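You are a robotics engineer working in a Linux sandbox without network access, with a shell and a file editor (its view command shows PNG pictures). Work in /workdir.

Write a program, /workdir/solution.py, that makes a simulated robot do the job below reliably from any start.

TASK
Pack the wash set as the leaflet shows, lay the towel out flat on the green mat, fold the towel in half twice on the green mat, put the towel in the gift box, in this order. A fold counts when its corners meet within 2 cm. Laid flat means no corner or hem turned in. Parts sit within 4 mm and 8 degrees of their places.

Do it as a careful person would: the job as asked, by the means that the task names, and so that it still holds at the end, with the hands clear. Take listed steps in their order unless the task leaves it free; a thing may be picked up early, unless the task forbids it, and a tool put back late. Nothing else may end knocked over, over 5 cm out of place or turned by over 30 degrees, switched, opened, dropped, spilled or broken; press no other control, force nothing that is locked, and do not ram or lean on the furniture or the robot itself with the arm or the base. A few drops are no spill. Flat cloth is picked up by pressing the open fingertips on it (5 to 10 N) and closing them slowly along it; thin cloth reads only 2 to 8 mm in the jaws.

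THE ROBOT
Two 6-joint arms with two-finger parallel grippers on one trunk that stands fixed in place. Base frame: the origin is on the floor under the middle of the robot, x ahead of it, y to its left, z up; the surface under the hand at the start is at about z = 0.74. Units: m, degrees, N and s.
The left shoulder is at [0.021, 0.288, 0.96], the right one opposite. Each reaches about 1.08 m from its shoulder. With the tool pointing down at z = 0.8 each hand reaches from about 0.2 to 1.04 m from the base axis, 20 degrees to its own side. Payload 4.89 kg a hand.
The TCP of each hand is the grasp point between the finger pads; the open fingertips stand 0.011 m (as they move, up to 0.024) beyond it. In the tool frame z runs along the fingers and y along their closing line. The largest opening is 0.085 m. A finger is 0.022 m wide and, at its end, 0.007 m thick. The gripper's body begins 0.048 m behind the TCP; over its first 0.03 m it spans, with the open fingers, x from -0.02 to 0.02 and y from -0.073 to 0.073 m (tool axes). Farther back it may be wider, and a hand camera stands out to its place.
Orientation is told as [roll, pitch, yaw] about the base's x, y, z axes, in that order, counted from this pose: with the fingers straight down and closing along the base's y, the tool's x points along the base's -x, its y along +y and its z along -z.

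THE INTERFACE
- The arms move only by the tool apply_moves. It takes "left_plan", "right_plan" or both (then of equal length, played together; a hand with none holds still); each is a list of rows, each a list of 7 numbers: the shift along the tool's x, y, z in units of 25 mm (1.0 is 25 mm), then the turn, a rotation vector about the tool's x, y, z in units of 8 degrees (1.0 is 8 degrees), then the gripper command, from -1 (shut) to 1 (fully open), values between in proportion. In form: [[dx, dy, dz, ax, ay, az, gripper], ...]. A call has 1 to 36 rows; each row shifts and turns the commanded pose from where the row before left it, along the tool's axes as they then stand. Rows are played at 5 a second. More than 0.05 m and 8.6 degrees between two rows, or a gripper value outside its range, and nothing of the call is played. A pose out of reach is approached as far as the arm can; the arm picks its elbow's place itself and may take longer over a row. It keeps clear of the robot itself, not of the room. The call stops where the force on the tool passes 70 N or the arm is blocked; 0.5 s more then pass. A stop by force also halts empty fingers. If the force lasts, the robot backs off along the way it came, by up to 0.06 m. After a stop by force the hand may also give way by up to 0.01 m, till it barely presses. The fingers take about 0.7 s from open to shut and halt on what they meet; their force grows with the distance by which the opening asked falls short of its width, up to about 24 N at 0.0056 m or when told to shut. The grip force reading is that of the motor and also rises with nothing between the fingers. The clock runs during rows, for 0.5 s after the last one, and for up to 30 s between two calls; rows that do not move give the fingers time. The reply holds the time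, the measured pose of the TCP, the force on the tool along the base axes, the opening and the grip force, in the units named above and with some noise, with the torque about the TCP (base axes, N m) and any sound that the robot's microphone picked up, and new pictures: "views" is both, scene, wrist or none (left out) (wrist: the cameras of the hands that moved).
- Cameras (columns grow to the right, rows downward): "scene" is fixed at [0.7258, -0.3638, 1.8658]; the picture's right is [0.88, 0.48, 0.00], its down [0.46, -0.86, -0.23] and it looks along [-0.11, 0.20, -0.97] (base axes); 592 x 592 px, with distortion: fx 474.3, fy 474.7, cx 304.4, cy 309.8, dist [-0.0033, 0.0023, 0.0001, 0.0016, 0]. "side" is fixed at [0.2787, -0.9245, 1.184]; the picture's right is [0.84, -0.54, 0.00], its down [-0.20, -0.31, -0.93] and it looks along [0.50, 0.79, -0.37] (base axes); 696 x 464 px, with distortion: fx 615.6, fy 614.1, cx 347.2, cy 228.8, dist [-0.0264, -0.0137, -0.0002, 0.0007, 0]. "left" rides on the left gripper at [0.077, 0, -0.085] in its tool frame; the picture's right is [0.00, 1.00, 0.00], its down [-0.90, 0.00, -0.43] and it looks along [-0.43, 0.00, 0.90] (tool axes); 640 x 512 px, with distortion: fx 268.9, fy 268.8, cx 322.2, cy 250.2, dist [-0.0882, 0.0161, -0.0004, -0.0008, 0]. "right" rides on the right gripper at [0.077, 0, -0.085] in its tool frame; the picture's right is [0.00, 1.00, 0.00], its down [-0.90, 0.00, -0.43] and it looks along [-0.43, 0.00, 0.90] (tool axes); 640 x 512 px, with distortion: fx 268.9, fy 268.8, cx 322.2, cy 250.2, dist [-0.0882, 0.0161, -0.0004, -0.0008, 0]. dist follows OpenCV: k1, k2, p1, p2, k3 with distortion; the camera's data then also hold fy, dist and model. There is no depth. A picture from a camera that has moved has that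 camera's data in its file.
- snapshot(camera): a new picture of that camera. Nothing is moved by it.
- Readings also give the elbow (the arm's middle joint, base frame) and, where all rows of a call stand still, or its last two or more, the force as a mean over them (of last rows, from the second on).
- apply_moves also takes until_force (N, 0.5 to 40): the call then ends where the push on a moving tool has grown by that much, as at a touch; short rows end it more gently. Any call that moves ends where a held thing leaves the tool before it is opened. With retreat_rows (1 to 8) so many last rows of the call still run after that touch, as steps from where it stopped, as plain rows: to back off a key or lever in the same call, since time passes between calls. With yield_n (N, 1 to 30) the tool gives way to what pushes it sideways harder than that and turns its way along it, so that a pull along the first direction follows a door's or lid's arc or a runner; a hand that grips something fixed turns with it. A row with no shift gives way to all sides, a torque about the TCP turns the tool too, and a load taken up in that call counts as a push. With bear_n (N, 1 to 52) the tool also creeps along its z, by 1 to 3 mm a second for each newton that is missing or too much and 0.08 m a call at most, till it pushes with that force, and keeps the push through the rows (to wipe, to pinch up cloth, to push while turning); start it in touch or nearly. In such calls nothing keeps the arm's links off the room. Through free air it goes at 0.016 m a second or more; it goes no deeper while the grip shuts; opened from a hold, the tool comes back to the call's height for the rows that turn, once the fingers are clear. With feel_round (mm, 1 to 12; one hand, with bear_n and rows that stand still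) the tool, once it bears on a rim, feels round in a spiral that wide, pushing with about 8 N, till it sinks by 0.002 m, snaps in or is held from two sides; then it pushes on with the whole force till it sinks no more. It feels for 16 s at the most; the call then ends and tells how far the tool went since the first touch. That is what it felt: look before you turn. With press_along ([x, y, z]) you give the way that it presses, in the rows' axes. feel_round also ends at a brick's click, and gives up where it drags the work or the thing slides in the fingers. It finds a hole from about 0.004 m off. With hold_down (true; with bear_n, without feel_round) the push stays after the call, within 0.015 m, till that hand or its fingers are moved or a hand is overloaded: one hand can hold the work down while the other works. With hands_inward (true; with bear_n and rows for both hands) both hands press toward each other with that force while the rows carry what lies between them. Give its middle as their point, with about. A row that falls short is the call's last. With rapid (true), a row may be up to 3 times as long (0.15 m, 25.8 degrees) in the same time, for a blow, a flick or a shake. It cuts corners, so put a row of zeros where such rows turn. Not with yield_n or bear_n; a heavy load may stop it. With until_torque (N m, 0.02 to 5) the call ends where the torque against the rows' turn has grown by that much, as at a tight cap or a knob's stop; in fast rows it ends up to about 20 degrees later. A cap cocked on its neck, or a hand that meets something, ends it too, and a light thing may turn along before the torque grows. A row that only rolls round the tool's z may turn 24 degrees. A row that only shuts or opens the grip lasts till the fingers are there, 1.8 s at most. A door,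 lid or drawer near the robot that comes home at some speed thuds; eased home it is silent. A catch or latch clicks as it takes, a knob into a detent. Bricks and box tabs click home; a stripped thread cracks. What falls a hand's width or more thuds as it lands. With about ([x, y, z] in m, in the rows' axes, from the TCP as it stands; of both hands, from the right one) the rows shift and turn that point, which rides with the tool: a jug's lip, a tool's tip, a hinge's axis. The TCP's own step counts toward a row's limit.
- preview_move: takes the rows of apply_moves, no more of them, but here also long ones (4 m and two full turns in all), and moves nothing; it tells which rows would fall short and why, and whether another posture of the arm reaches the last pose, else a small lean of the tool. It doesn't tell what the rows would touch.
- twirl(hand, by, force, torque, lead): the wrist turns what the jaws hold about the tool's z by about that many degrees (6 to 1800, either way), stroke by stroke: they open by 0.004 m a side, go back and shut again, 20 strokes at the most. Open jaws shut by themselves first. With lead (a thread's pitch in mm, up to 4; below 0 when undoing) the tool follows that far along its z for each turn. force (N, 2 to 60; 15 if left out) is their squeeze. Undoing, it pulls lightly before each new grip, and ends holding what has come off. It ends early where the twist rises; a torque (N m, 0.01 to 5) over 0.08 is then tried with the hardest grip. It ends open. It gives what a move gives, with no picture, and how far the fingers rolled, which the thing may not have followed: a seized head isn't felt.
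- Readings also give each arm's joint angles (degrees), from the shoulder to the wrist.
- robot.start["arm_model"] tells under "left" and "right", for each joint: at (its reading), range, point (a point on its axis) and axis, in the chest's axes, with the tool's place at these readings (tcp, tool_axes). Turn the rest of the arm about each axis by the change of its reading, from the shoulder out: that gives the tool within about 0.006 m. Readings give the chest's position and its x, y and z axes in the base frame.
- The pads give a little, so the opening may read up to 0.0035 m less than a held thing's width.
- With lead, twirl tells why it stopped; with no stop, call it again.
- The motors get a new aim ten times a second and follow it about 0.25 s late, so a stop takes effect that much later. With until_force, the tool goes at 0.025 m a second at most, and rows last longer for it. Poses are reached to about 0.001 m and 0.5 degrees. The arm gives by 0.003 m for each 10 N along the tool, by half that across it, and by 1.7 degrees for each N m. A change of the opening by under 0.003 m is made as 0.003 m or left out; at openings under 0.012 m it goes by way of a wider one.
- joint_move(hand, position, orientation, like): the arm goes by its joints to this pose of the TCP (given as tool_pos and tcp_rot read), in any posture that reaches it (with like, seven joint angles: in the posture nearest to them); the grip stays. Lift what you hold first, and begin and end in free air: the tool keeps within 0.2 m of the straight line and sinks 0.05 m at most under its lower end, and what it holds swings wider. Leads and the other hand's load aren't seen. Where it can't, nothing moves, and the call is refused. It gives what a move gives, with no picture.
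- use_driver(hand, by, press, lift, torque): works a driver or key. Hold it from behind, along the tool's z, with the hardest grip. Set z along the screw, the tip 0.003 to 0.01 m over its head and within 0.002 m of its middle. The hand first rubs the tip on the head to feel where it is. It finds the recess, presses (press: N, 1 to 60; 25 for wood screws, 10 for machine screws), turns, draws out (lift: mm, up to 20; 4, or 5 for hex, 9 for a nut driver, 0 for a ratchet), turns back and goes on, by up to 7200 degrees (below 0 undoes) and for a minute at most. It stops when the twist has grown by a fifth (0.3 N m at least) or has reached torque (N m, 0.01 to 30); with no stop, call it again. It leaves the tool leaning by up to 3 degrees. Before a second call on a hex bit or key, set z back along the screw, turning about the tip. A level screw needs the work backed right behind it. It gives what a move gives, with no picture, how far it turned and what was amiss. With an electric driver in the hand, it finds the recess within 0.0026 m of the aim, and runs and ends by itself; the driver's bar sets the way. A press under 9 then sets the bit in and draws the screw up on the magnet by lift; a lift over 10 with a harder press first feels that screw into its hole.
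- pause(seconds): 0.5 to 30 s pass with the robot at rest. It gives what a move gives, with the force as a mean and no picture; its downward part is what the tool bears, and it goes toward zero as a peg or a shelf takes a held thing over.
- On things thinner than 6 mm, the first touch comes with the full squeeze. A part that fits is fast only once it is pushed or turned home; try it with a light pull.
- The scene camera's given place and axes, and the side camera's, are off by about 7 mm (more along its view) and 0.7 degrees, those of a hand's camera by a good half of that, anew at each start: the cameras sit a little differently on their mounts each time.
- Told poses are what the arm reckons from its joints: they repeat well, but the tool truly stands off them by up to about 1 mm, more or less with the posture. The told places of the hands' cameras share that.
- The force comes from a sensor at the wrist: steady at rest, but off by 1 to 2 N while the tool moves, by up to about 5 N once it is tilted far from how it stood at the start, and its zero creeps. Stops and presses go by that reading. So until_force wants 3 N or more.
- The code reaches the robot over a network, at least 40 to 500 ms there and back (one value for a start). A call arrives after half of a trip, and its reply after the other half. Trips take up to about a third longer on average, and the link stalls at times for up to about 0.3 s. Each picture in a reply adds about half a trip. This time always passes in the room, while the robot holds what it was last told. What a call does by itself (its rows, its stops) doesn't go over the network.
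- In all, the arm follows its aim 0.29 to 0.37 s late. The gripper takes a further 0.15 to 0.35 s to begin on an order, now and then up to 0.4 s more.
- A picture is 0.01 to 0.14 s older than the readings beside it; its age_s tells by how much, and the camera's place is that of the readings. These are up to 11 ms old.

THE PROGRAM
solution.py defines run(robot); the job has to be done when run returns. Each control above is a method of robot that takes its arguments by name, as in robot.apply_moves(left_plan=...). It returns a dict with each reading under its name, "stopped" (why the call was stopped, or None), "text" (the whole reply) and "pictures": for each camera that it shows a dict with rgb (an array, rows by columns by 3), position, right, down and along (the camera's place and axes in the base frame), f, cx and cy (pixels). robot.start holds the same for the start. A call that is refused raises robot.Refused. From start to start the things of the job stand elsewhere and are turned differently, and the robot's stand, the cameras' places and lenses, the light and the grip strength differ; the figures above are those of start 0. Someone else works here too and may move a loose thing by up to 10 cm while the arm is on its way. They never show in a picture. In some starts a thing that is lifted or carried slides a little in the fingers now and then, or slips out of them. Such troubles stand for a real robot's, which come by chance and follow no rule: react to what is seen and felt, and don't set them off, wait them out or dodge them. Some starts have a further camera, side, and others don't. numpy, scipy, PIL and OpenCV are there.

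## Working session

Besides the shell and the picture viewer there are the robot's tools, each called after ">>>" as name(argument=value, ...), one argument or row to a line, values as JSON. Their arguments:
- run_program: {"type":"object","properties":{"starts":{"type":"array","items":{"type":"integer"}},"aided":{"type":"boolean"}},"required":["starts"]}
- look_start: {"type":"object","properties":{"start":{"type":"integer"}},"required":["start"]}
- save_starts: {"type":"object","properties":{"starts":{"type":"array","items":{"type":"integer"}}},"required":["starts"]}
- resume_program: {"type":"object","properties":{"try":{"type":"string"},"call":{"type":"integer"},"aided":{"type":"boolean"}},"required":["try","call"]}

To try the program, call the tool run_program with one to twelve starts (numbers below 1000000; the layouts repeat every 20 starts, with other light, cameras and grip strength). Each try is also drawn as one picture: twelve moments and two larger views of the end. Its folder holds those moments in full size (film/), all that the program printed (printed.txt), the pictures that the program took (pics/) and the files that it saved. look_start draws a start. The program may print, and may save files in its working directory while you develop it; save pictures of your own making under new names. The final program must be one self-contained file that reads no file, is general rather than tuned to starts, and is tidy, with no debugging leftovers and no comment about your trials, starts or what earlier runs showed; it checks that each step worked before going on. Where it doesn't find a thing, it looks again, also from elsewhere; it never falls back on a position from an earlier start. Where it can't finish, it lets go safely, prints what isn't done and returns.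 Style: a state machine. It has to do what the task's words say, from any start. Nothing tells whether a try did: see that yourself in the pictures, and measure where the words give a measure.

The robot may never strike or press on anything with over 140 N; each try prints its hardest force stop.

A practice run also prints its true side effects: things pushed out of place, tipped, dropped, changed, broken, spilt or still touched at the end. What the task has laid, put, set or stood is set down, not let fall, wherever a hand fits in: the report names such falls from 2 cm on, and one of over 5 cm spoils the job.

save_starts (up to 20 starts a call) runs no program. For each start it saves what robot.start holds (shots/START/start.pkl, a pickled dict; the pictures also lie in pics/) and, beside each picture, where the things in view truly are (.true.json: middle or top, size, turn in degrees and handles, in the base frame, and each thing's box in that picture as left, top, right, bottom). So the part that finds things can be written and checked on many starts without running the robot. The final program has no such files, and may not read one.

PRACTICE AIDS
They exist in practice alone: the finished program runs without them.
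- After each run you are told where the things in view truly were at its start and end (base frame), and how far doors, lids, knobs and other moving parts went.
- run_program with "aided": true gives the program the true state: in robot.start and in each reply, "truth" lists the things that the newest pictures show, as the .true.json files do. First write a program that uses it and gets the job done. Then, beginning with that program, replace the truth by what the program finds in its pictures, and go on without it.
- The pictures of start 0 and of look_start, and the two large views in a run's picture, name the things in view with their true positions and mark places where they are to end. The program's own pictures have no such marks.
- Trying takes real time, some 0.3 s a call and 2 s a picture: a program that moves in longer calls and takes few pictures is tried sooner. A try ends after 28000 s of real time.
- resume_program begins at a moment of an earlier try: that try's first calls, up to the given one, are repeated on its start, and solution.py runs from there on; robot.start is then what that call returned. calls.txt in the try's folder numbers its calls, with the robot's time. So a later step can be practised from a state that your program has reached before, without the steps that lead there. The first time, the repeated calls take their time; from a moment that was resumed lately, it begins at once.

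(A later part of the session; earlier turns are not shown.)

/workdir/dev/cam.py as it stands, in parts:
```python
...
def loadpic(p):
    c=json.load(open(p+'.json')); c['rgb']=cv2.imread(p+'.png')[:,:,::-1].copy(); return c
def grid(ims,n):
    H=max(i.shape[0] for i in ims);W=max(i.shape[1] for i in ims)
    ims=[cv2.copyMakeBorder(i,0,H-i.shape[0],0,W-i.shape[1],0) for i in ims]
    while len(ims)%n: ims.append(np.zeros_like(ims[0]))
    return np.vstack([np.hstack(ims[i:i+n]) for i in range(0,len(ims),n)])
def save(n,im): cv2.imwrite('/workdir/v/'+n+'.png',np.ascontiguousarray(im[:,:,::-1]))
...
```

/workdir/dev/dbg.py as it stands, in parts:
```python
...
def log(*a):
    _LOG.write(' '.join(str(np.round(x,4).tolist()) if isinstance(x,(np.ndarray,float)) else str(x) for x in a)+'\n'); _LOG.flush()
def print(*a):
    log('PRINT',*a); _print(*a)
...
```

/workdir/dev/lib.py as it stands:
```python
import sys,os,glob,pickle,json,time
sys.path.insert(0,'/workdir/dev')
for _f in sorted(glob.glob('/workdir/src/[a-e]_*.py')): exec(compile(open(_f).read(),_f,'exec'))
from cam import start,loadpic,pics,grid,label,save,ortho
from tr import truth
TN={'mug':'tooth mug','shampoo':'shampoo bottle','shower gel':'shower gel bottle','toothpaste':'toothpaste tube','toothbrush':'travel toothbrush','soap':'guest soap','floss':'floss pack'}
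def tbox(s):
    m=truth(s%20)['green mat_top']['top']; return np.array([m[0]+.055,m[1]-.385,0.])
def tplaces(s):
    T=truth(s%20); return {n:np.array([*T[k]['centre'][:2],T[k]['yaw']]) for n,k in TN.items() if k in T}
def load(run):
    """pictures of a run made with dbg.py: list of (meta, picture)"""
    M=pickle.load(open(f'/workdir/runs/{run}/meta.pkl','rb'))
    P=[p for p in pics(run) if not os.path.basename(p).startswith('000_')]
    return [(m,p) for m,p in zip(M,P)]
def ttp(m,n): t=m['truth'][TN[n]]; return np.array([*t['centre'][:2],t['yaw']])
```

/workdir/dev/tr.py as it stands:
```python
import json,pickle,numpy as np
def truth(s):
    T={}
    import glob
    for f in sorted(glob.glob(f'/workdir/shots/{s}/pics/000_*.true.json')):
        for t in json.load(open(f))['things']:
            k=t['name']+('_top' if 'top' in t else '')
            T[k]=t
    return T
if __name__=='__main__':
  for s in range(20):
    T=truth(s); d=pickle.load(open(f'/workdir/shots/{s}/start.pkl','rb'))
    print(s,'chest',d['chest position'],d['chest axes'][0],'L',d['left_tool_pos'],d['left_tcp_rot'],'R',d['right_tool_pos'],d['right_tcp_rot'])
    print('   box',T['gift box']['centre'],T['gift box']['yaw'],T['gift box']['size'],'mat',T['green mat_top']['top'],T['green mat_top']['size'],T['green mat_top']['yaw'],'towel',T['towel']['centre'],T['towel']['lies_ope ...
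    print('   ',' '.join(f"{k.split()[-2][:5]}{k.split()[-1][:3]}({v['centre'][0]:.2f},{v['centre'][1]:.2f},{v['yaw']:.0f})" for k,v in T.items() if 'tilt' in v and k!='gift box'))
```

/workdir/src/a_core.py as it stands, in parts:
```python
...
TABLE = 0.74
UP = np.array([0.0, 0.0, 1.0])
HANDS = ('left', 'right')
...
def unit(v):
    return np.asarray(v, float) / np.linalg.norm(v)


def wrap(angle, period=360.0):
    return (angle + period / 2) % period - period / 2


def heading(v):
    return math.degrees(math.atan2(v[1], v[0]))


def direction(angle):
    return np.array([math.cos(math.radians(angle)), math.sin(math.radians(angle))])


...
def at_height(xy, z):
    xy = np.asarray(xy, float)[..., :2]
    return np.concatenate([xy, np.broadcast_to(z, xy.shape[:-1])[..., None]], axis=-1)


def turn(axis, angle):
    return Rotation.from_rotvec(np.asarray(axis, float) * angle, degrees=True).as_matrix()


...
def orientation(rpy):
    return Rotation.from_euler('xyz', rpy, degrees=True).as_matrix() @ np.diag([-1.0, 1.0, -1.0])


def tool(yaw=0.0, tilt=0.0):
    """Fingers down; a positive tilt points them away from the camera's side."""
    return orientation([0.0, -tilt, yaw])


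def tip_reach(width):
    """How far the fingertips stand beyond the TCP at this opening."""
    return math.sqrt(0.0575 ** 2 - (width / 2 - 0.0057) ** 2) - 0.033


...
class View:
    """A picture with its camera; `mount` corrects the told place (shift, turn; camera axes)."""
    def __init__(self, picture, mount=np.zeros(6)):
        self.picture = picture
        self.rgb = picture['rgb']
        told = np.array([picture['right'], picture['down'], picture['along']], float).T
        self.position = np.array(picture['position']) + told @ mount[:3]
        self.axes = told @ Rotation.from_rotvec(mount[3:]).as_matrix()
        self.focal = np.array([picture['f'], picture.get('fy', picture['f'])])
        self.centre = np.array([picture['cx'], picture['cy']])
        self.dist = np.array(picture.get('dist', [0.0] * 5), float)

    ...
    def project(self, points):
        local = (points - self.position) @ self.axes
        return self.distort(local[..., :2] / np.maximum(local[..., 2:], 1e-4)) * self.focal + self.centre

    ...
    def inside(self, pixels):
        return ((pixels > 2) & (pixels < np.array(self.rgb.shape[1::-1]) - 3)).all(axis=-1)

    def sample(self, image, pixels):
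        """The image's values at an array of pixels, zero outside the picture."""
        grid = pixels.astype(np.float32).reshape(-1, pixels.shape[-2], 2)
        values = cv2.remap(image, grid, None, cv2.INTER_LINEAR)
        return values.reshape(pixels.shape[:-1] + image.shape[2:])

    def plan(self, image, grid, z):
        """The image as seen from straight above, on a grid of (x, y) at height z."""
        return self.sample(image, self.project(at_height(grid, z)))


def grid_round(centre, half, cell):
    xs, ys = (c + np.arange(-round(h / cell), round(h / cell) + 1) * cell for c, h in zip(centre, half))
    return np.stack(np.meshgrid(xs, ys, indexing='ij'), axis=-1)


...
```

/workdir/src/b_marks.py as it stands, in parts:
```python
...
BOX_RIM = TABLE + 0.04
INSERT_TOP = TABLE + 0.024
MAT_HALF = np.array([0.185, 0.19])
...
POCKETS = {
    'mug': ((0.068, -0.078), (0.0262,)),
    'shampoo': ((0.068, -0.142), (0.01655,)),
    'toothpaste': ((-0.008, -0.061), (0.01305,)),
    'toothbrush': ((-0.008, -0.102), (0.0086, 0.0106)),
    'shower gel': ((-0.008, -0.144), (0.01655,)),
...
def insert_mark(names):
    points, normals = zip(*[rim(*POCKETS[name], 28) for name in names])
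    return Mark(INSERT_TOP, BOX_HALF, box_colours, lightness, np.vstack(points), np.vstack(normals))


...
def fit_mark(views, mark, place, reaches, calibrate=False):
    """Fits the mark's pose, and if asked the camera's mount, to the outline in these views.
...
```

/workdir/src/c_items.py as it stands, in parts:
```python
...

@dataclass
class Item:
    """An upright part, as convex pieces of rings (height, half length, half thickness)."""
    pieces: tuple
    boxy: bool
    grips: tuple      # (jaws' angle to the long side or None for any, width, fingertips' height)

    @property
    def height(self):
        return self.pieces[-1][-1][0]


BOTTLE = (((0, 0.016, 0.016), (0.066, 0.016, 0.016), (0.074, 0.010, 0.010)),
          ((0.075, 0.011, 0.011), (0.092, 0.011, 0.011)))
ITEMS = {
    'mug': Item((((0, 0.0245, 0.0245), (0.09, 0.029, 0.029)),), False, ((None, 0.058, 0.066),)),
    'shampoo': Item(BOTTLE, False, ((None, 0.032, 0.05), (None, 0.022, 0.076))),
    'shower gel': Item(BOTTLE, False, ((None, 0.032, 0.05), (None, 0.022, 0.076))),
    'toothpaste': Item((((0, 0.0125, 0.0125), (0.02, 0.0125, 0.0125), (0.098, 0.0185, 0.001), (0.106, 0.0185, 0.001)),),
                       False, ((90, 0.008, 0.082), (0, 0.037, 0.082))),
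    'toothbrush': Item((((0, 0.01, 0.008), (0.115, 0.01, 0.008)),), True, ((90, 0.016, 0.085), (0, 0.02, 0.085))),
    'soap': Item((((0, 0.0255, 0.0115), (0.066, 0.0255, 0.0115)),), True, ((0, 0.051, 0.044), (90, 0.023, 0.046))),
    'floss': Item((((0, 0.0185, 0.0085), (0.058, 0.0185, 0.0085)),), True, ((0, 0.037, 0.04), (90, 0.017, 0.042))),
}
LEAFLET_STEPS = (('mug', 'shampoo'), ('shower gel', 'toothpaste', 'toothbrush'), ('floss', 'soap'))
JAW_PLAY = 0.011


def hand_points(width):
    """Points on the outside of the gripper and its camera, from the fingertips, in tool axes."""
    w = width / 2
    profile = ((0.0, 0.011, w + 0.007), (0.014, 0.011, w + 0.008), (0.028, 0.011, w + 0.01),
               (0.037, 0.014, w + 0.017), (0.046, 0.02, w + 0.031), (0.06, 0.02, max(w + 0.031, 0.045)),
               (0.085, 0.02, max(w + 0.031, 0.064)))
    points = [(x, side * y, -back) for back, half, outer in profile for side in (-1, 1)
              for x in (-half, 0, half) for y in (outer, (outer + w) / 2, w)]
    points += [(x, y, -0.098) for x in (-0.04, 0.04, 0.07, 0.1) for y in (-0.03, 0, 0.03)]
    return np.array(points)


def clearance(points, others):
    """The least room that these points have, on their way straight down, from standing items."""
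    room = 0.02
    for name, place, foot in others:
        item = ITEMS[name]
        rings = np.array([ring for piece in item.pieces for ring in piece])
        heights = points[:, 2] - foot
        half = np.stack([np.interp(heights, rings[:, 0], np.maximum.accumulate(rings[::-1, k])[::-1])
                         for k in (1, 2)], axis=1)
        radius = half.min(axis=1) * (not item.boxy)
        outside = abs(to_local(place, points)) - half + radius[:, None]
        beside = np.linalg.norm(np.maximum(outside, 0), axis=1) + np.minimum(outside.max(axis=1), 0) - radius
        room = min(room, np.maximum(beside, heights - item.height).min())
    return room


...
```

View /workdir/v/a.png

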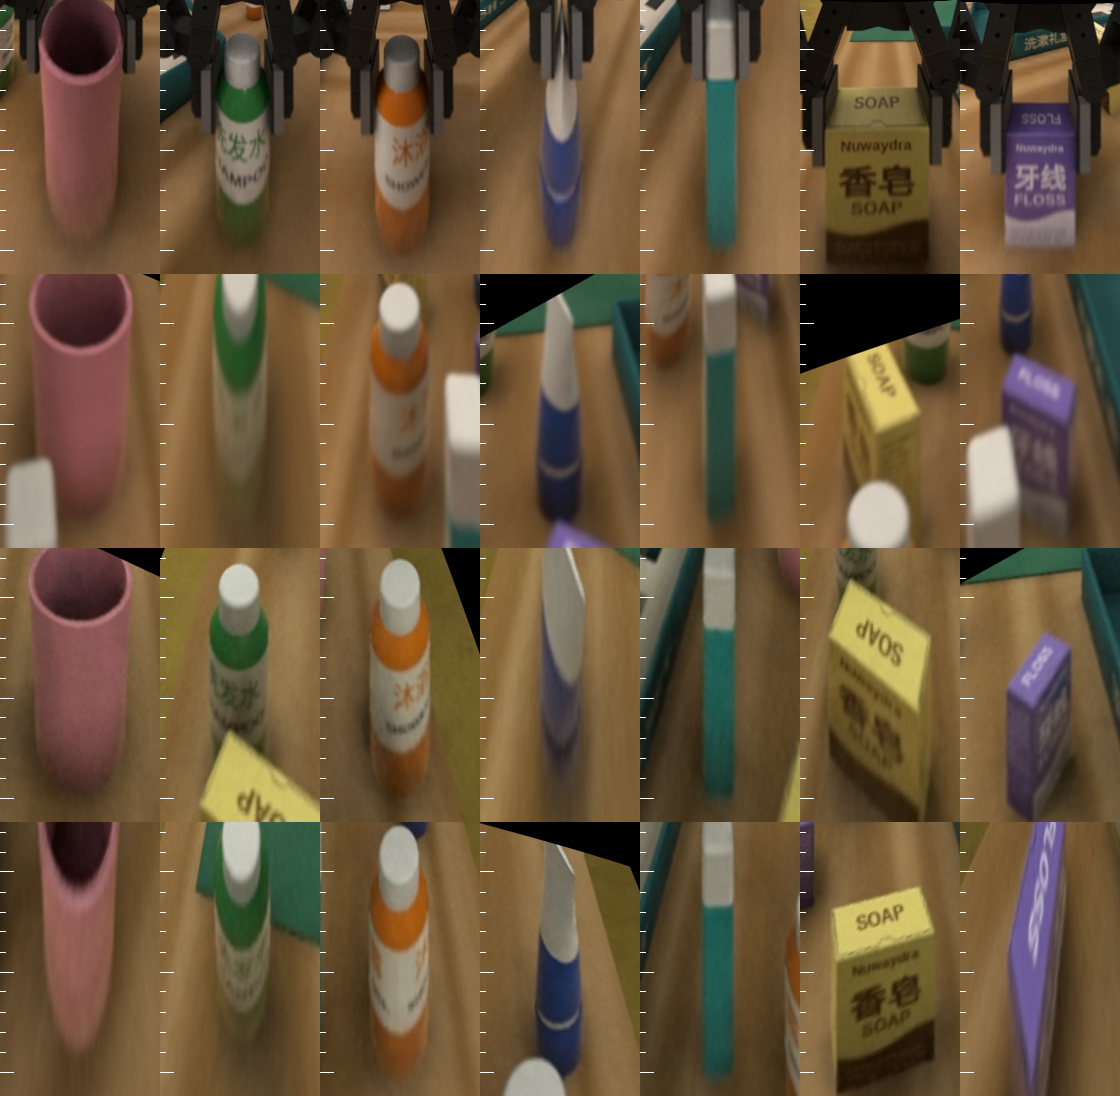

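```bash
cd /workdir/dev; cat > t3.py <<'E'
from lib import *
runs=sorted(os.path.basename(d) for d in glob.glob('/workdir/runs/008_*'))
B={'mug':[('pink',.05,.027),('pinkin',.088,0)],'shampoo':[('green',.063,.016),('cap',.092,0),('greenlow',.012,.016)],'shower gel':[('orange',.063,.016),('orangelow',.012,.016)],'toothpaste':[('blue',.04,.01),('tubew',.075,.006)],'toothbrush':[('teal',.065,.008),('top',.115,0)],'soap':[('yellow',.066,0.008),('yside',.052,.012)],'floss':[('purple',.058,.006),('pside',.052,.009)]}
S={}
def ch(x): x=np.log(np.asarray(x,float)+5); return np.array([x[0]-x[1],x[2]-x[1],x.mean()])
for r in runs:
    L=load(r); mount=L[-1][0]['mount']; s=int(r.split('start')[1]); box=tbox(s)
    m0=[m for m,p in L if m['tag']=='run:survey'][-1]
    v=View(loadpic([p for m,p in L if m['tag']=='run:cal'][3]),mount)
    W=np.median(v.plan(v.rgb,grid_round(box[:2]+[.03,-.11],(.008,.04),.002),INSERT_TOP).reshape(-1,3),0); print(r,W,ch(W).round(2))
    for m,p in L:
        if not(m['tag']=='run:survey' or 'hover' in m['tag']): continue
        v=View(loadpic(p),mount); I=cv2.GaussianBlur(v.rgb,(0,0),1)
        def add(k,P):
            uv=v.project(P[None])
            if v.inside(uv).all(): S.setdefault(k,[]).append(ch(v.sample(I,uv[None])[0,0])-ch(W))
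        for n in ITEMS:
            if m['tag']!='run:survey' and not m['tag'].endswith(n): continue
            P=ttp(m0,n); u=unit(v.position[:2]-P[:2])
            for k,z,rr in B[n]: add(k,at_height(P[:2]+u*rr,TABLE+z))
        if m['tag']=='run:survey':
            for dy in np.arange(-.02,.12,.02):
                add('boxfloor',at_height(box[:2]+[-.04,dy],.744)); add('boxwall',at_height(box[:2]+[-.11,dy+.03],.772)); add('mat',at_height(box[:2]+[-.15+dy,.26],.742)); add('floor',at_height(v.position[:2]+[-.35,dy],.0))
            for dy in np.arange(-.3,.1,.02): add('wood',at_height(box[:2]+[-.265+.01*np.sin(dy*999),dy],.74))
for k,a in S.items():
    a=np.array(a); print(f'{k:10s}',len(a),*[np.percentile(a[:,i],[15,50,85]).round(2) for i in range(3)])
E
python3 t3.py
```

```text
008_start20 [171. 156. 138.] [ 0.09 -0.12  5.07]
008_start22 [153. 140. 118.] [ 0.09 -0.16  4.95]
008_start26 [149. 144. 120.] [ 0.03 -0.18  4.96]
008_start27 [217. 205. 173.] [ 0.06 -0.17  5.31]
008_start30 [148. 140. 120.] [ 0.05 -0.15  4.95]
008_start31 [136. 131. 109.] [ 0.04 -0.18  4.87]
008_start33 [169. 161. 144.] [ 0.05 -0.11  5.09]
008_start38 [134. 125. 107.] [ 0.07 -0.15  4.84]
pink       24 [0.34 0.4  0.43] [0.03 0.11 0.15] [-0.55 -0.41 -0.2 ]
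pinkin     20 [0.46 0.5  0.61] [0.19 0.2  0.22] [-1.55 -1.24 -0.98]
green      21 [-0.26 -0.19 -0.08] [-0.4  -0.2  -0.11] [-0.69 -0.52 -0.31]
cap        19 [-0.05 -0.04 -0.04] [0.07 0.09 0.1 ] [0.09 0.2  0.38]
greenlow   24 [-0.29  0.02  0.12] [-0.69 -0.46 -0.33] [-1.35 -0.83 -0.55]
orange     24 [0.1  0.2  0.41] [-0.51 -0.15 -0.07] [-0.57 -0.28 -0.18]
orangelow  24 [0.31 0.38 0.53] [-0.92 -0.55 -0.36] [-1.17 -0.77 -0.64]
blue       22 [-0.26 -0.05  0.04] [0.3  0.46 0.62] [-1.09 -0.81 -0.62]
tubew      21 [-0.03 -0.    0.01] [-0.01  0.02  0.05] [-0.22 -0.11 -0.01]
teal       24 [-0.97 -0.76 -0.56] [-0.03  0.04  0.07] [-0.91 -0.77 -0.55]
top        23 [-0.05 -0.04 -0.04] [0.08 0.09 0.1 ] [0.04 0.17 0.42]
yellow     24 [0.03 0.04 0.05] [-0.49 -0.46 -0.41] [-0.16  0.04  0.18]
yside      24 [0.03 0.1  0.12] [-0.55 -0.5  -0.45] [-0.59 -0.31  0.13]
pside      23 [0.12 0.14 0.16] [0.37 0.47 0.61] [-0.62 -0.31 -0.08]
boxfloor   112 [-0.72 -0.67 -0.61] [0.12 0.14 0.16] [-0.94 -0.79 -0.62]
boxwall    112 [-0.67 -0.61 -0.51] [0.08 0.12 0.13] [-1.19 -0.98 -0.81]
floor      112 [0.12 0.13 0.14] [-0.66 -0.63 -0.61] [-0.76 -0.65 -0.55]
mat        69 [-0.58 -0.55 -0.53] [-0.14 -0.12 -0.11] [-0.66 -0.56 -0.45]
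wood       295 [0.15 0.18 0.22] [-0.5  -0.32 -0.26] [-0.53 -0.34 -0.15]
purple     21 [0.08 0.12 0.14] [0.53 0.61 0.64] [-0.37 -0.21 -0.01]
```

```bash
cd /workdir/src; python3 - <<'E'
p='c_items.py'; s=open(p).read()
a=s.index("@dataclass\nclass Item"); b=s.index("LEAFLET_STEPS")
s=s[:a]+'''@dataclass
class Item:
    """A part of the wash set, standing on its foot with its long side along x."""
    pieces: tuple     # convex pieces, each a stack of rings (height, half length, half thickness)
    squareness: int   # exponent of the rings' superellipse: 2 is round
    bands: tuple      # (from height, to height, colour) on its sides
    lid: str          # colour seen from above
    grips: tuple      # (jaws' angle to the long side or None for any, width, fingertips' height)

    @property
    def height(self):
        return self.pieces[-1][-1][0]

    @property
    def rings(self):
        return np.array([ring for piece in self.pieces for ring in piece])

    @property
    def is_round(self):
        return self.grips[0][0] is None

    def ring(self, z, half_x, half_y, count=40):
        u = np.array([direction(360 * i / count) for i in range(count)])
        u /= (abs(u) ** self.squareness).sum(axis=1, keepdims=True) ** (1 / self.squareness)
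        return at_height(u * (half_x, half_y), z)


def bottle(colour):
    return Item((((0, 0.015, 0.015), (0.002, 0.016, 0.016), (0.064, 0.016, 0.016), (0.074, 0.010, 0.010)),
                 ((0.076, 0.0105, 0.0105), (0.092, 0.0105, 0.0105))), 2,
                ((0.004, 0.018, colour), (0.024, 0.052, 'white'), (0.063, 0.071, colour), (0.079, 0.09, 'white')),
                'white', ((None, 0.032, 0.05), (None, 0.022, 0.076)))


ITEMS = {
    'mug': Item((((0, 0.0245, 0.0245), (0.09, 0.029, 0.029)),), 2, ((0.01, 0.088, 'pink'),), 'pink',
                ((None, 0.058, 0.066),)),
    'shampoo': bottle('green'),
    'shower gel': bottle('orange'),
    'toothpaste': Item((((0, 0.0125, 0.0125), (0.025, 0.0125, 0.0125), (0.098, 0.0185, 0.001),
                         (0.106, 0.0185, 0.001)),), 2, ((0.004, 0.05, 'blue'), (0.062, 0.1, 'white')), None,
                       ((90, 0.008, 0.082), (0, 0.037, 0.082))),
    'toothbrush': Item((((0, 0.01, 0.008), (0.115, 0.01, 0.008)),), 6,
                       ((0.004, 0.08, 'teal'), (0.09, 0.113, 'white')), 'white',
                       ((90, 0.016, 0.085), (0, 0.02, 0.085))),
    'soap': Item((((0, 0.0255, 0.0115), (0.066, 0.0255, 0.0115)),), 100, ((0.018, 0.064, 'yellow'),), 'yellow',
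                 ((0, 0.051, 0.044), (90, 0.023, 0.046))),
    'floss': Item((((0, 0.0185, 0.0085), (0.058, 0.0185, 0.0085)),), 100, ((0.02, 0.056, 'purple'),), 'purple',
                  ((0, 0.037, 0.04), (90, 0.017, 0.042))),
}
'''+s[b:]
s=s.replace("rings = np.array([ring for piece in item.pieces for ring in piece])\n        heights","rings = item.rings\n        heights").replace("(not item.boxy)","(item.squareness == 2)")
open(p,'w').write(s)
E
cat > d_see.py <<'E'
# ---------------------------------------------------------------- seeing the wash set

def upright(place, foot=TABLE):
    return at_height(place, foot), turn(UP, place[2])


def hull_mask(view, clouds, grow=0):
    """Where in the picture the convex hulls of these clouds of points are."""
    mask = np.zeros(view.rgb.shape[:2], np.uint8)
    for cloud in clouds:
        pixels = np.clip(view.project(cloud), -2000, 2000)
        cv2.fillConvexPoly(mask, cv2.convexHull(np.round(pixels).astype(np.int32)), 1)
    return cv2.dilate(mask, np.ones((2 * grow + 1,) * 2, np.uint8))


def finger_mask(view, pose, width):
    p, R = pose
    points = hand_points(width)[:-12]
    clouds = [points[(points[:, 1] * side > 0) & (-points[:, 2] > near) & (-points[:, 2] < far)]
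              for side in (-1, 1) for near, far in ((-1, 0.04), (0.03, 0.07), (0.05, 1))]
    clouds.append(points[-points[:, 2] > 0.07])
    return hull_mask(view, [p + (cloud + UP * tip_reach(width)) @ R.T for cloud in clouds], 3)


def outline_of(item, pose, view):
    """Points (in the item's axes) on its silhouette and top rim, with their normals in the picture."""
    p, R = pose
    covered = np.zeros(view.rgb.shape[:2], np.uint8) if view.hidden is None else view.hidden.copy()
    top = item.ring(*item.rings[-1])
    eye = (view.position - p) @ R
    facing = np.cross(np.roll(top, -1, axis=0) - top, UP) @ eye > (np.cross(np.roll(top, -1, axis=0) - top, UP) * top).sum(1)
    points, normals = [], []
    for piece in item.pieces[::-1]:
        cloud = np.vstack([item.ring(*ring) for ring in piece])
        hull = cloud[cv2.convexHull(view.project(p + cloud @ R.T).astype(np.float32), returnPoints=False)[:, 0]]
        edges = list(zip(hull, np.roll(hull, -1, axis=0)))
        if not points and item.lid and eye[2] > item.height:
            edges += list(zip(top[facing], np.roll(top, -1, axis=0)[facing]))
        a, b = np.array(edges).transpose(1, 0, 2)
        span = view.project(p + b @ R.T) - view.project(p + a @ R.T)
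        length = np.linalg.norm(span, axis=1) + 1e-9
        ends = np.cumsum(length)
        run = np.arange(0.5, ends[-1], max(1.0, ends[-1] / 130))
        k = np.searchsorted(ends, run)
        along = b[k] + (a[k] - b[k]) * ((ends[k] - run) / length[k])[:, None]
        pixels = view.project(p + along @ R.T)
        free = view.inside(pixels) & (view.sample(covered, pixels[None])[0] == 0)
        points.append(along[free])
        normals.append((span[k] / length[k, None])[free][:, ::-1] * (1, -1))
        covered |= hull_mask(view, [p + cloud @ R.T], 1)
    return np.vstack(points), np.vstack(normals)


def climb(score, spread, rounds=9, count=300):
    """Maximises a function of many candidates at once by the cross-entropy method."""
    rng = np.random.default_rng(0)
    mean, cov = np.zeros(len(spread)), np.diag(np.square(spread))
    for _ in range(rounds):
        tried = rng.multivariate_normal(mean, cov, count, check_valid='ignore')
        best = tried[np.argsort(-score(tried))[:count // 10]]
        mean, cov = best.mean(axis=0), 1.8 * np.cov(best.T)
    return mean


def fit_item(item, sightings, spread, pivot=0.0, stiffness=0.01):
    """Fits the item's outline to the pictures' edges.

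    Each sighting is a view and the item's supposed pose in it. `spread` tells how far the item may
    be shifted (mm) and turned (degrees, about a point `pivot` up its axis) in its own axes.
    Returns the pose relative to the supposed one, and the mean strength of the edges found.
    """
    spread = np.array(spread, float)
    images = [cv2.GaussianBlur(view.rgb.astype(np.float32), (0, 0), 0.7) for view, _ in sightings]

    def poses(x):
        R = Rotation.from_rotvec(x[:, 3:], degrees=True).as_matrix()
        return x[:, :3] / 1000 + pivot * (UP - R[:, :, 2]), R

    def strength(x, gap):
        shift, spin = poses(x)
        found = []
        for (view, (p, R)), image, (points, normals) in zip(sightings, images, outlines):
            if len(points):
                pixels = view.project(p + (shift[:, None] + points @ spin.transpose(0, 2, 1)) @ R.T)
                outer, inner = (view.sample(image, pixels + normals * side) for side in (gap, -gap))
                contrast = np.linalg.norm(outer - inner, axis=-1) / (np.linalg.norm(outer + inner, axis=-1) + 60)
                found.append(contrast / (contrast + 0.1))
        return np.hstack(found).mean(axis=1) if found else np.zeros(len(x))

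    x = np.zeros(6)
    for share, gap in ((1.0, 2.0), (0.3, 1.0)):
        (shift,), (spin,) = poses(x[None])
        outlines = [outline_of(item, (p + R @ shift, R @ spin), view) for view, (p, R) in sightings]
        x = x + climb(lambda dx: strength(x + dx, gap)
                      - stiffness * np.log1p(np.square((x + dx) / (spread + 1e-6))).sum(axis=1), spread * share)
    (shift,), (spin,) = poses(x[None])
    return (shift, spin), strength(x[None], 1.0)[0]


E
python3 - <<'E'
p='/workdir/src/a_core.py'; s=open(p).read()
s=s.replace("        self.rgb = picture['rgb']\n","        self.rgb = picture['rgb']\n        self.hidden = None\n")
open(p,'w').write(s)
E
cd ../dev; cat >> lib.py <<'E'
def mview(m,p,mount=None):
    v=View(loadpic(p),m['mount'] if mount is None else mount); r=m['reading']; h=m['camera']
    if h in HANDS:
        v.tool=(np.array(r[h+'_tool_pos']),orientation(r[h+'_tcp_rot'])); v.gap=r[h+'_finger_gap']; v.hidden=finger_mask(v,v.tool,v.gap)
    return v
def overlay(v,item,pose,size=270,zoom=2,col=(255,0,0)):
    P,N=outline_of(item,pose,v); uv=v.project(pose[0]+P@pose[1].T); c=v.project(pose[0]+pose[1][:,2]*item.height*.6)
    o=c-size/2/zoom; M=np.array([[zoom,0,-o[0]*zoom],[0,zoom,-o[1]*zoom]],float)
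    im=cv2.warpAffine(v.rgb,M,(size,size),flags=cv2.INTER_CUBIC)
    for q in ((uv-o)*zoom)[::2]:
        x,y=np.round(q).astype(int)
        if 0<=x<size and 0<=y<size: im[y,x]=col
    return im
E
cat > t4.py <<'E'
from lib import *
runs=sorted(os.path.basename(d) for d in glob.glob('/workdir/runs/008_*'))
ims=[];E={}
for r in runs:
    L=load(r); m0=[m for m,p in L if m['tag']=='run:survey'][-1]
    for n,it in ITEMS.items():
        m,p=[x for x in L if x[0]['tag']=='run:hover '+n][0]; v=mview(m,p); P=ttp(m0,n)
        pose=upright(P+[.002,-.002,0 if it.is_round else 5]); t=time.time()
        (sh,sp),q=fit_item(it,[(v,pose)],[3,3,0,0,0,0 if it.is_round else 8],stiffness=.003)
        f=(pose[0]+pose[1]@sh,pose[1]@sp); e=v.tool[1].T@(f[0]-upright(P)[0])*1000
        E.setdefault(n,[]).append([e[0],e[1],wrap(heading(f[1][:,0])-P[2]),q])
        if r in runs[:4]: ims.append(overlay(v,it,f,270,2.6))
print(time.time()-t)
for n,e in E.items(): print(n); print(np.round(np.array(e).T,2))
save('a',grid(ims,7))
E
python3 t4.py
```

```text
0.14524126052856445
mug
[[ 1.95  1.46  1.46  1.1   0.53  0.22  1.64  0.18]
 [-1.46  0.79 -0.05 -1.49  0.93  0.9   0.67 -1.12]
 [ 0.    0.    0.    0.    0.    0.    0.    0.  ]
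 [ 0.42  0.45  0.46  0.47  0.44  0.48  0.56  0.42]]
shampoo
[[ 1.77  1.71  2.46  1.47  1.96  0.16  2.38  1.12]
 [-0.76  0.27  0.08 -0.97  1.06 -1.78  0.73 -1.21]
 [ 0.    0.    0.    0.    0.    0.    0.    0.  ]
 [ 0.5   0.48  0.48  0.56  0.53  0.43  0.56  0.52]]
shower gel
[[ 2.75  1.54  1.69  1.73  1.08  0.02  1.86  0.38]
 [-1.41  0.29  0.17 -1.1   0.51  1.4   0.35 -0.86]
 [ 0.    0.    0.    0.    0.    0.    0.    0.  ]
 [ 0.46  0.46  0.5   0.51  0.48  0.51  0.56  0.5 ]]
toothpaste
[[-0.27 -1.42  0.72  2.35  1.14  0.91  1.34 -1.67]
 [-0.89 -0.06  0.44 -0.18 -0.14  0.42 -0.8   0.03]
 [ 0.75  0.62 -0.46  1.53  0.24  0.34  0.23 -0.02]
 [ 0.45  0.53  0.47  0.45  0.4   0.46  0.54  0.54]]
toothbrush
[[ 2.19  2.31  3.19  3.    2.81  3.22  1.86  1.62]
 [-0.49 -0.68  0.15 -0.43 -0.17  0.97  1.    0.05]
 [ 1.34 -0.09 -0.03  0.24  0.7   0.41  0.97  2.39]
 [ 0.48  0.49  0.53  0.46  0.49  0.53  0.5   0.53]]
soap
[[ 1.67  1.72  1.    1.56  1.28  1.05  1.62  1.13]
 [ 0.6   0.96  0.22 -1.55  0.32  0.77 -0.46 -0.09]
 [-0.58  0.82  0.47  0.29  0.9   0.43 -0.15 -0.55]
 [ 0.37  0.39  0.41  0.53  0.45  0.47  0.46  0.43]]
floss
[[ 0.82  0.76  0.97 -0.34 -0.01  0.56  0.1  -0.01]
 [-0.29  0.51  0.19 -1.35  0.98  0.68  1.7   0.11]
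 [-0.21 -0.17 -0.63  0.45  1.21  0.21 -0.23  0.52]
 [ 0.46  0.42  0.48  0.51  0.48  0.46  0.49  0.48]]
```

View /workdir/v/a.png

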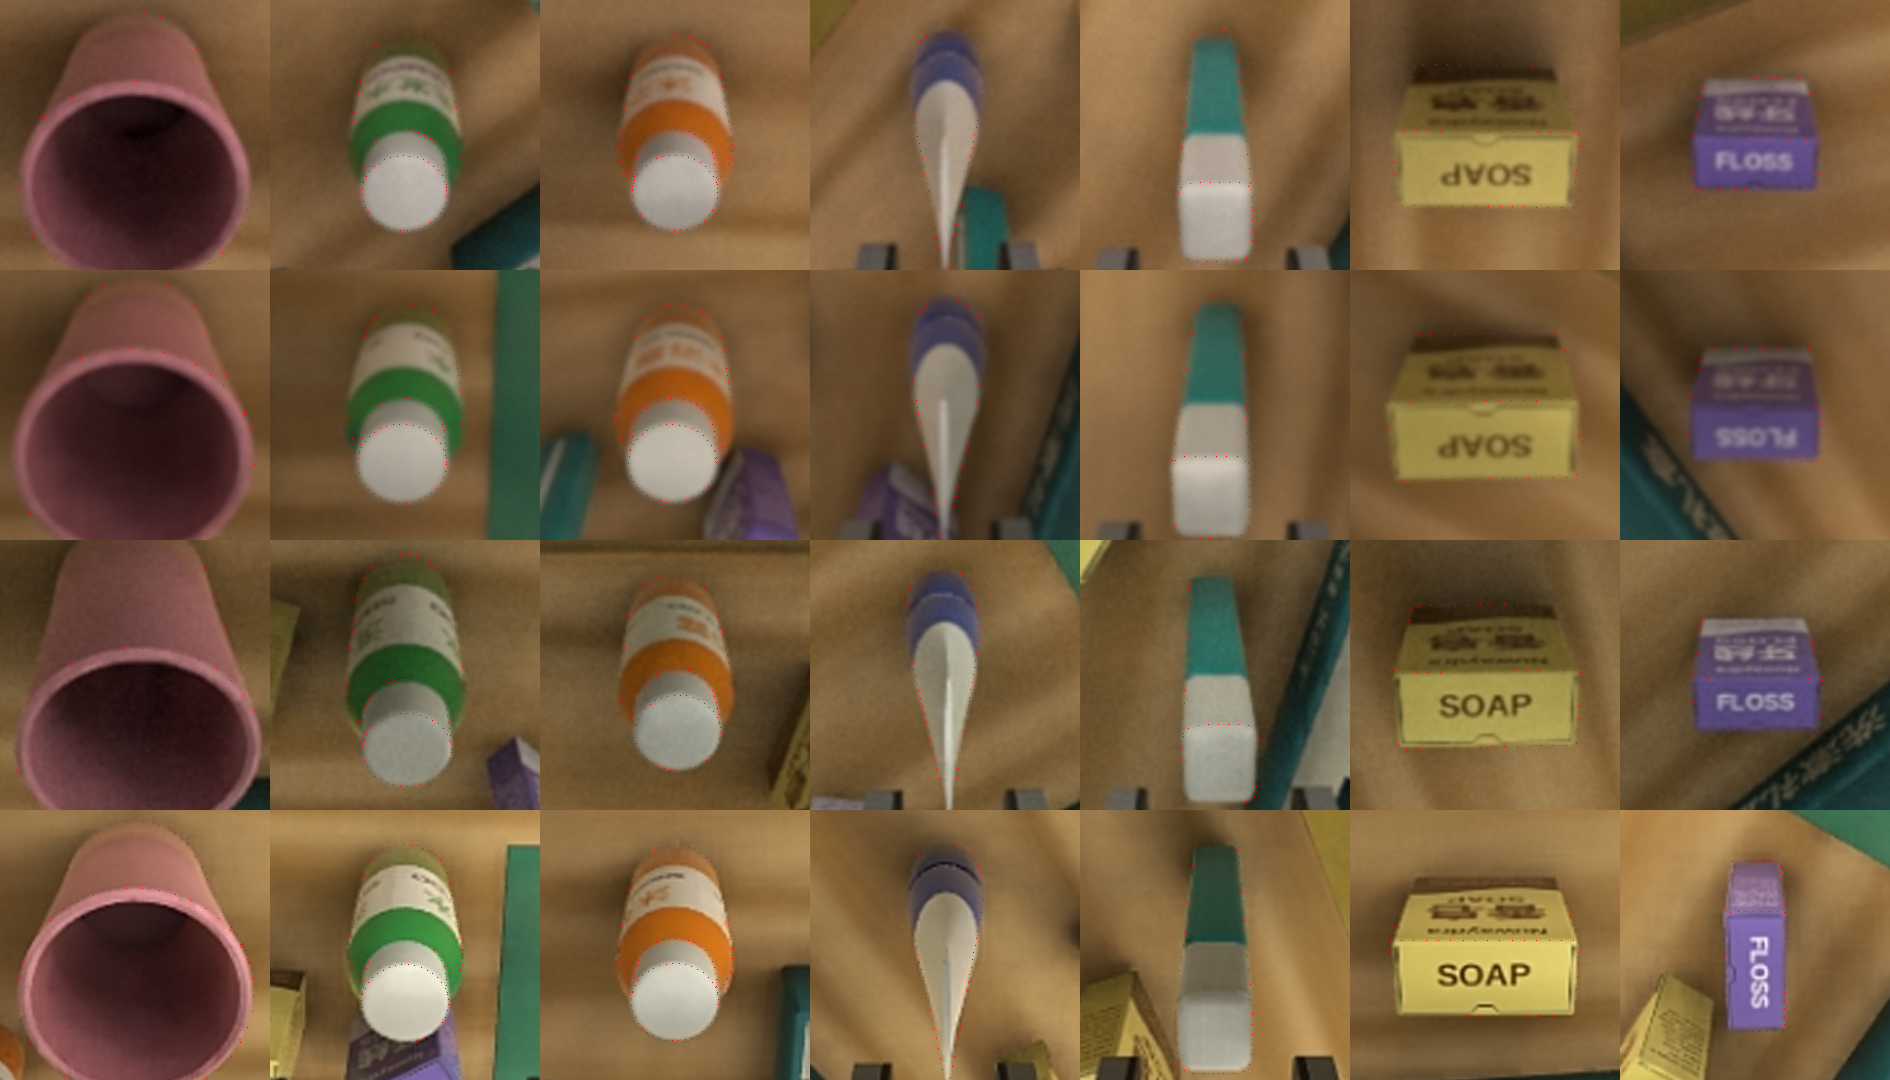

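```bash
cd /workdir/dev; sed -i 's/^INSERT_TOP = TABLE + 0.024/INSERT_TOP = TABLE + 0.026/' ../src/b_marks.py
cat >> lib.py <<'E'
def recal(r):
    f=f'/tmp/cal_{r}.pkl'
    if not os.path.exists(f):
        L=load(r); V=[View(loadpic(p)) for m,p in L if m['tag']=='run:cal' and m['camera']=='right']
        pickle.dump(fit_mark(V,insert_mark(POCKETS),tbox(int(r.split('start')[1])),(.009,.006,.004,.002,.002),True),open(f,'wb'))
    return pickle.load(open(f,'rb'))
def runs_of(k): return sorted(os.path.basename(d) for d in glob.glob(f'/workdir/runs/{k}_*'))
E
cat > t5.py <<'E'
from lib import *
import dataclasses
def shape(n,x):
    it=ITEMS[n]
    if n=='mug': P=(((0,x[0]-x[2],x[0]-x[2]),(.003,x[0],x[0]),(x[3],x[1],x[1])),)
    elif n in('shampoo','shower gel'): P=(((0,x[0]-x[1],x[0]-x[1]),(.002,x[0],x[0]),(x[2],x[0],x[0]),(x[2]+.005,x[5],x[5]),(.076,.009,.009)),((x[4],x[3],x[3]),(x[6],x[3],x[3])))
    elif n=='toothpaste': P=(((0,x[0]-x[3],x[0]-x[3]),(.002,x[0],x[0]),(.025,x[0],x[0]),(.06,x[4],x[1]),(x[2],.0185,.001),(.106,x[5],.0008)),)
    elif n=='toothbrush': P=(((0,x[0],x[1]),(x[3]-.002,x[0],x[1]),(x[3],x[0]-x[2],x[1]-x[2])),)
    else: P=(((0,x[0],x[1]),(x[2],x[0],x[1])),)
    return dataclasses.replace(it,pieces=P)
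X0={'mug':[.025,.029,.001,.09],'shampoo':[.016,.001,.064,.0105,.078,.014,.092],'toothpaste':[.0125,.008,.098,.001,.015,.0185],'toothbrush':[.01,.008,.001,.115],'soap':[.0255,.0115,.066],'floss':[.0185,.0085,.058]}
def stren(it,v,im,pose):
    P,N=outline_of(it,pose,v); px=v.project(pose[0]+P@pose[1].T)[None]
    o,i=v.sample(im,px+N),v.sample(im,px-N); c=np.linalg.norm(o-i,axis=-1)/(np.linalg.norm(o+i,axis=-1)+60); return (c/(c+.1)).mean()
for n in sys.argv[1:]:
    D=[]
    for r in runs_of('008'):
        L=load(r); mount=recal(r)[1]; m0=[m for m,p in L if m['tag']=='run:survey'][-1]
        for nn in ([n,'shower gel'] if n=='shampoo' else [n]):
            if nn=='shampoo' and r.endswith('31'): continue
            V=[mview(m,p,mount) for m,p in L if m['tag'] in('run:survey','run:hover '+nn)]
            V=V[1:] if ttp(m0,nn)[1]>tbox(int(r[-2:]))[1]-.05 else V[::2]
            g=[mview(m,p,mount) for m,p in L if m['tag']=='run:gripped '+nn][0]
            D.append([V,upright(ttp(m0,nn)),g,None,upright(ttp(m0,nn))])
    x=np.array(X0[n])
    for k in range(2):
        it=shape(n,x); S=[]; E=[]
        for d in D:
            sp=[1.5,1.5,0,0,0,0 if it.is_round else 3]
            (sh,R),q=fit_item(it,[(v,d[1]) for v in d[0]],sp,stiffness=.002); d[1]=(d[1][0]+d[1][1]@sh,d[1][1]@R)
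            (sh,R),q=fit_item(it,[(d[2],d[1])],sp,stiffness=.002); d[3]=(d[1][0]+d[1][1]@sh,d[1][1]@R)
            E.append(np.r_[(d[2].tool[1].T@(d[1][0]-d[4][0]))[:2],(d[2].tool[1].T@(d[3][0]-d[1][0]))[0],(d[2].tool[1].T@(d[3][0]-d[2].tool[0]))[1]]*1000)
            for v,pose in ((d[0][-1],d[1]),(d[2],d[3])): S.append((v,cv2.GaussianBlur(v.rgb.astype(np.float32),(0,0),.7),pose))
        print(n,'err x,y, grip-hover x, y in hand: mean',np.mean(E,0).round(2),'sd',np.std(E,0).round(2))
        if k==1: break
        for j in list(range(len(x))):
            st=.002 if x[j]>.05 and j!=len(x)-1 and n!='toothbrush' else .0003
            c=np.arange(-4,5)*st; sc=[np.mean([stren(shape(n,x+np.eye(len(x))[j]*e),*s) for s in S]) for e in c]
            x[j]+=c[np.argmax(sc)]
        print(n,(x*1000).round(1),max(sc))
E
rm -f /tmp/cal_*; python3 -c "
from lib import *
for r in runs_of('008'): b,m,q=recal(r); print(((b-tbox(int(r[-2:])))*[1000,1000,1]).round(1),(m*1000).round(1),round(q,2))"
(python3 t5.py mug shampoo > /tmp/o1 &  python3 t5.py toothpaste toothbrush soap floss > /tmp/o2; wait); cat /tmp/o1 /tmp/o2
```

```text
[-0.6 -1.4  0.1] [ 0.3 -3.9 -4.4  0.4  3.8 -1.2] 0.97
[-0.8  0.   0. ] [ 3.9 -3.   2.5 -8.5  8.8  1.3] 0.92
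[-0.6  0.3  0. ] [-3.5 -3.7 -3.5 -4.4  2.4  7.8] 1.0
[-1.1 -1.6  0.2] [ 0.1 -0.5 -1.7  1.7  9.2 -1.3] 0.99
[-0.4  0.6  0.2] [ 2.8 -2.1 -6.6 -5.3  7.2 -1.7] 0.99
[0.4 0.8 0.1] [-1.2 -0.8  1.6 -2.3  3.8 -3. ] 0.95
[-1.1  0.5 -0.1] [ 1.   4.2  0.9 -0.3  3.7  4.1] 0.98
[ 0.1 -0.8  0.2] [ 1.8  2.9 -2.5 -1.3  4.5  1.6] 0.98
mug err x,y, grip-hover x, y in hand: mean [ 0.12 -0.13 -0.19  0.58] sd [1.13 1.21 1.04 0.63]
mug [25.  29.   1.6 90. ] 0.44832447
mug err x,y, grip-hover x, y in hand: mean [ 0.12 -0.13 -0.2   0.58] sd [1.13 1.22 1.05 0.63]
shampoo err x,y, grip-hover x, y in hand: mean [ 0.7  -0.16  0.43  0.27] sd [0.59 0.84 0.39 0.7 ]
shampoo [16.   1.  70.  10.8 78.  13.1 92. ] 0.47996712
shampoo err x,y, grip-hover x, y in hand: mean [ 0.59 -0.18  0.58  0.33] sd [0.58 0.85 0.35 0.64]
toothpaste err x,y, grip-hover x, y in hand: mean [ 0.16 -0.12 -0.09  0.37] sd [0.66 0.52 0.33 0.85]
toothpaste [ 12.5   8.6 104.    0.4  13.8  17.3] 0.45274472
toothpaste err x,y, grip-hover x, y in hand: mean [ 0.23 -0.1  -0.46  0.34] sd [0.73 0.52 0.35 0.84]
toothbrush err x,y, grip-hover x, y in hand: mean [ 0.39 -0.06 -0.    0.3 ] sd [0.71 0.68 0.5  0.57]
toothbrush [  9.4   8.    0.7 115. ] 0.4878695
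toothbrush err x,y, grip-hover x, y in hand: mean [ 0.17 -0.03  0.18  0.26] sd [0.82 0.7  0.43 0.55]
soap err x,y, grip-hover x, y in hand: mean [ 0.5   0.08 -0.35  0.35] sd [0.36 0.68 0.8  0.61]
soap [25.2 11.5 65.7] 0.42955068
soap err x,y, grip-hover x, y in hand: mean [ 0.46  0.13 -0.18  0.4 ] sd [0.36 0.66 0.61 0.6 ]
floss err x,y, grip-hover x, y in hand: mean [-0.37  0.22 -0.16  0.22] sd [0.33 0.84 0.63 0.6 ]
floss [18.2  8.2 57.7] 0.48532915
floss err x,y, grip-hover x, y in hand: mean [-0.35  0.22 -0.31  0.19] sd [0.37 0.84 0.38 0.53]
```

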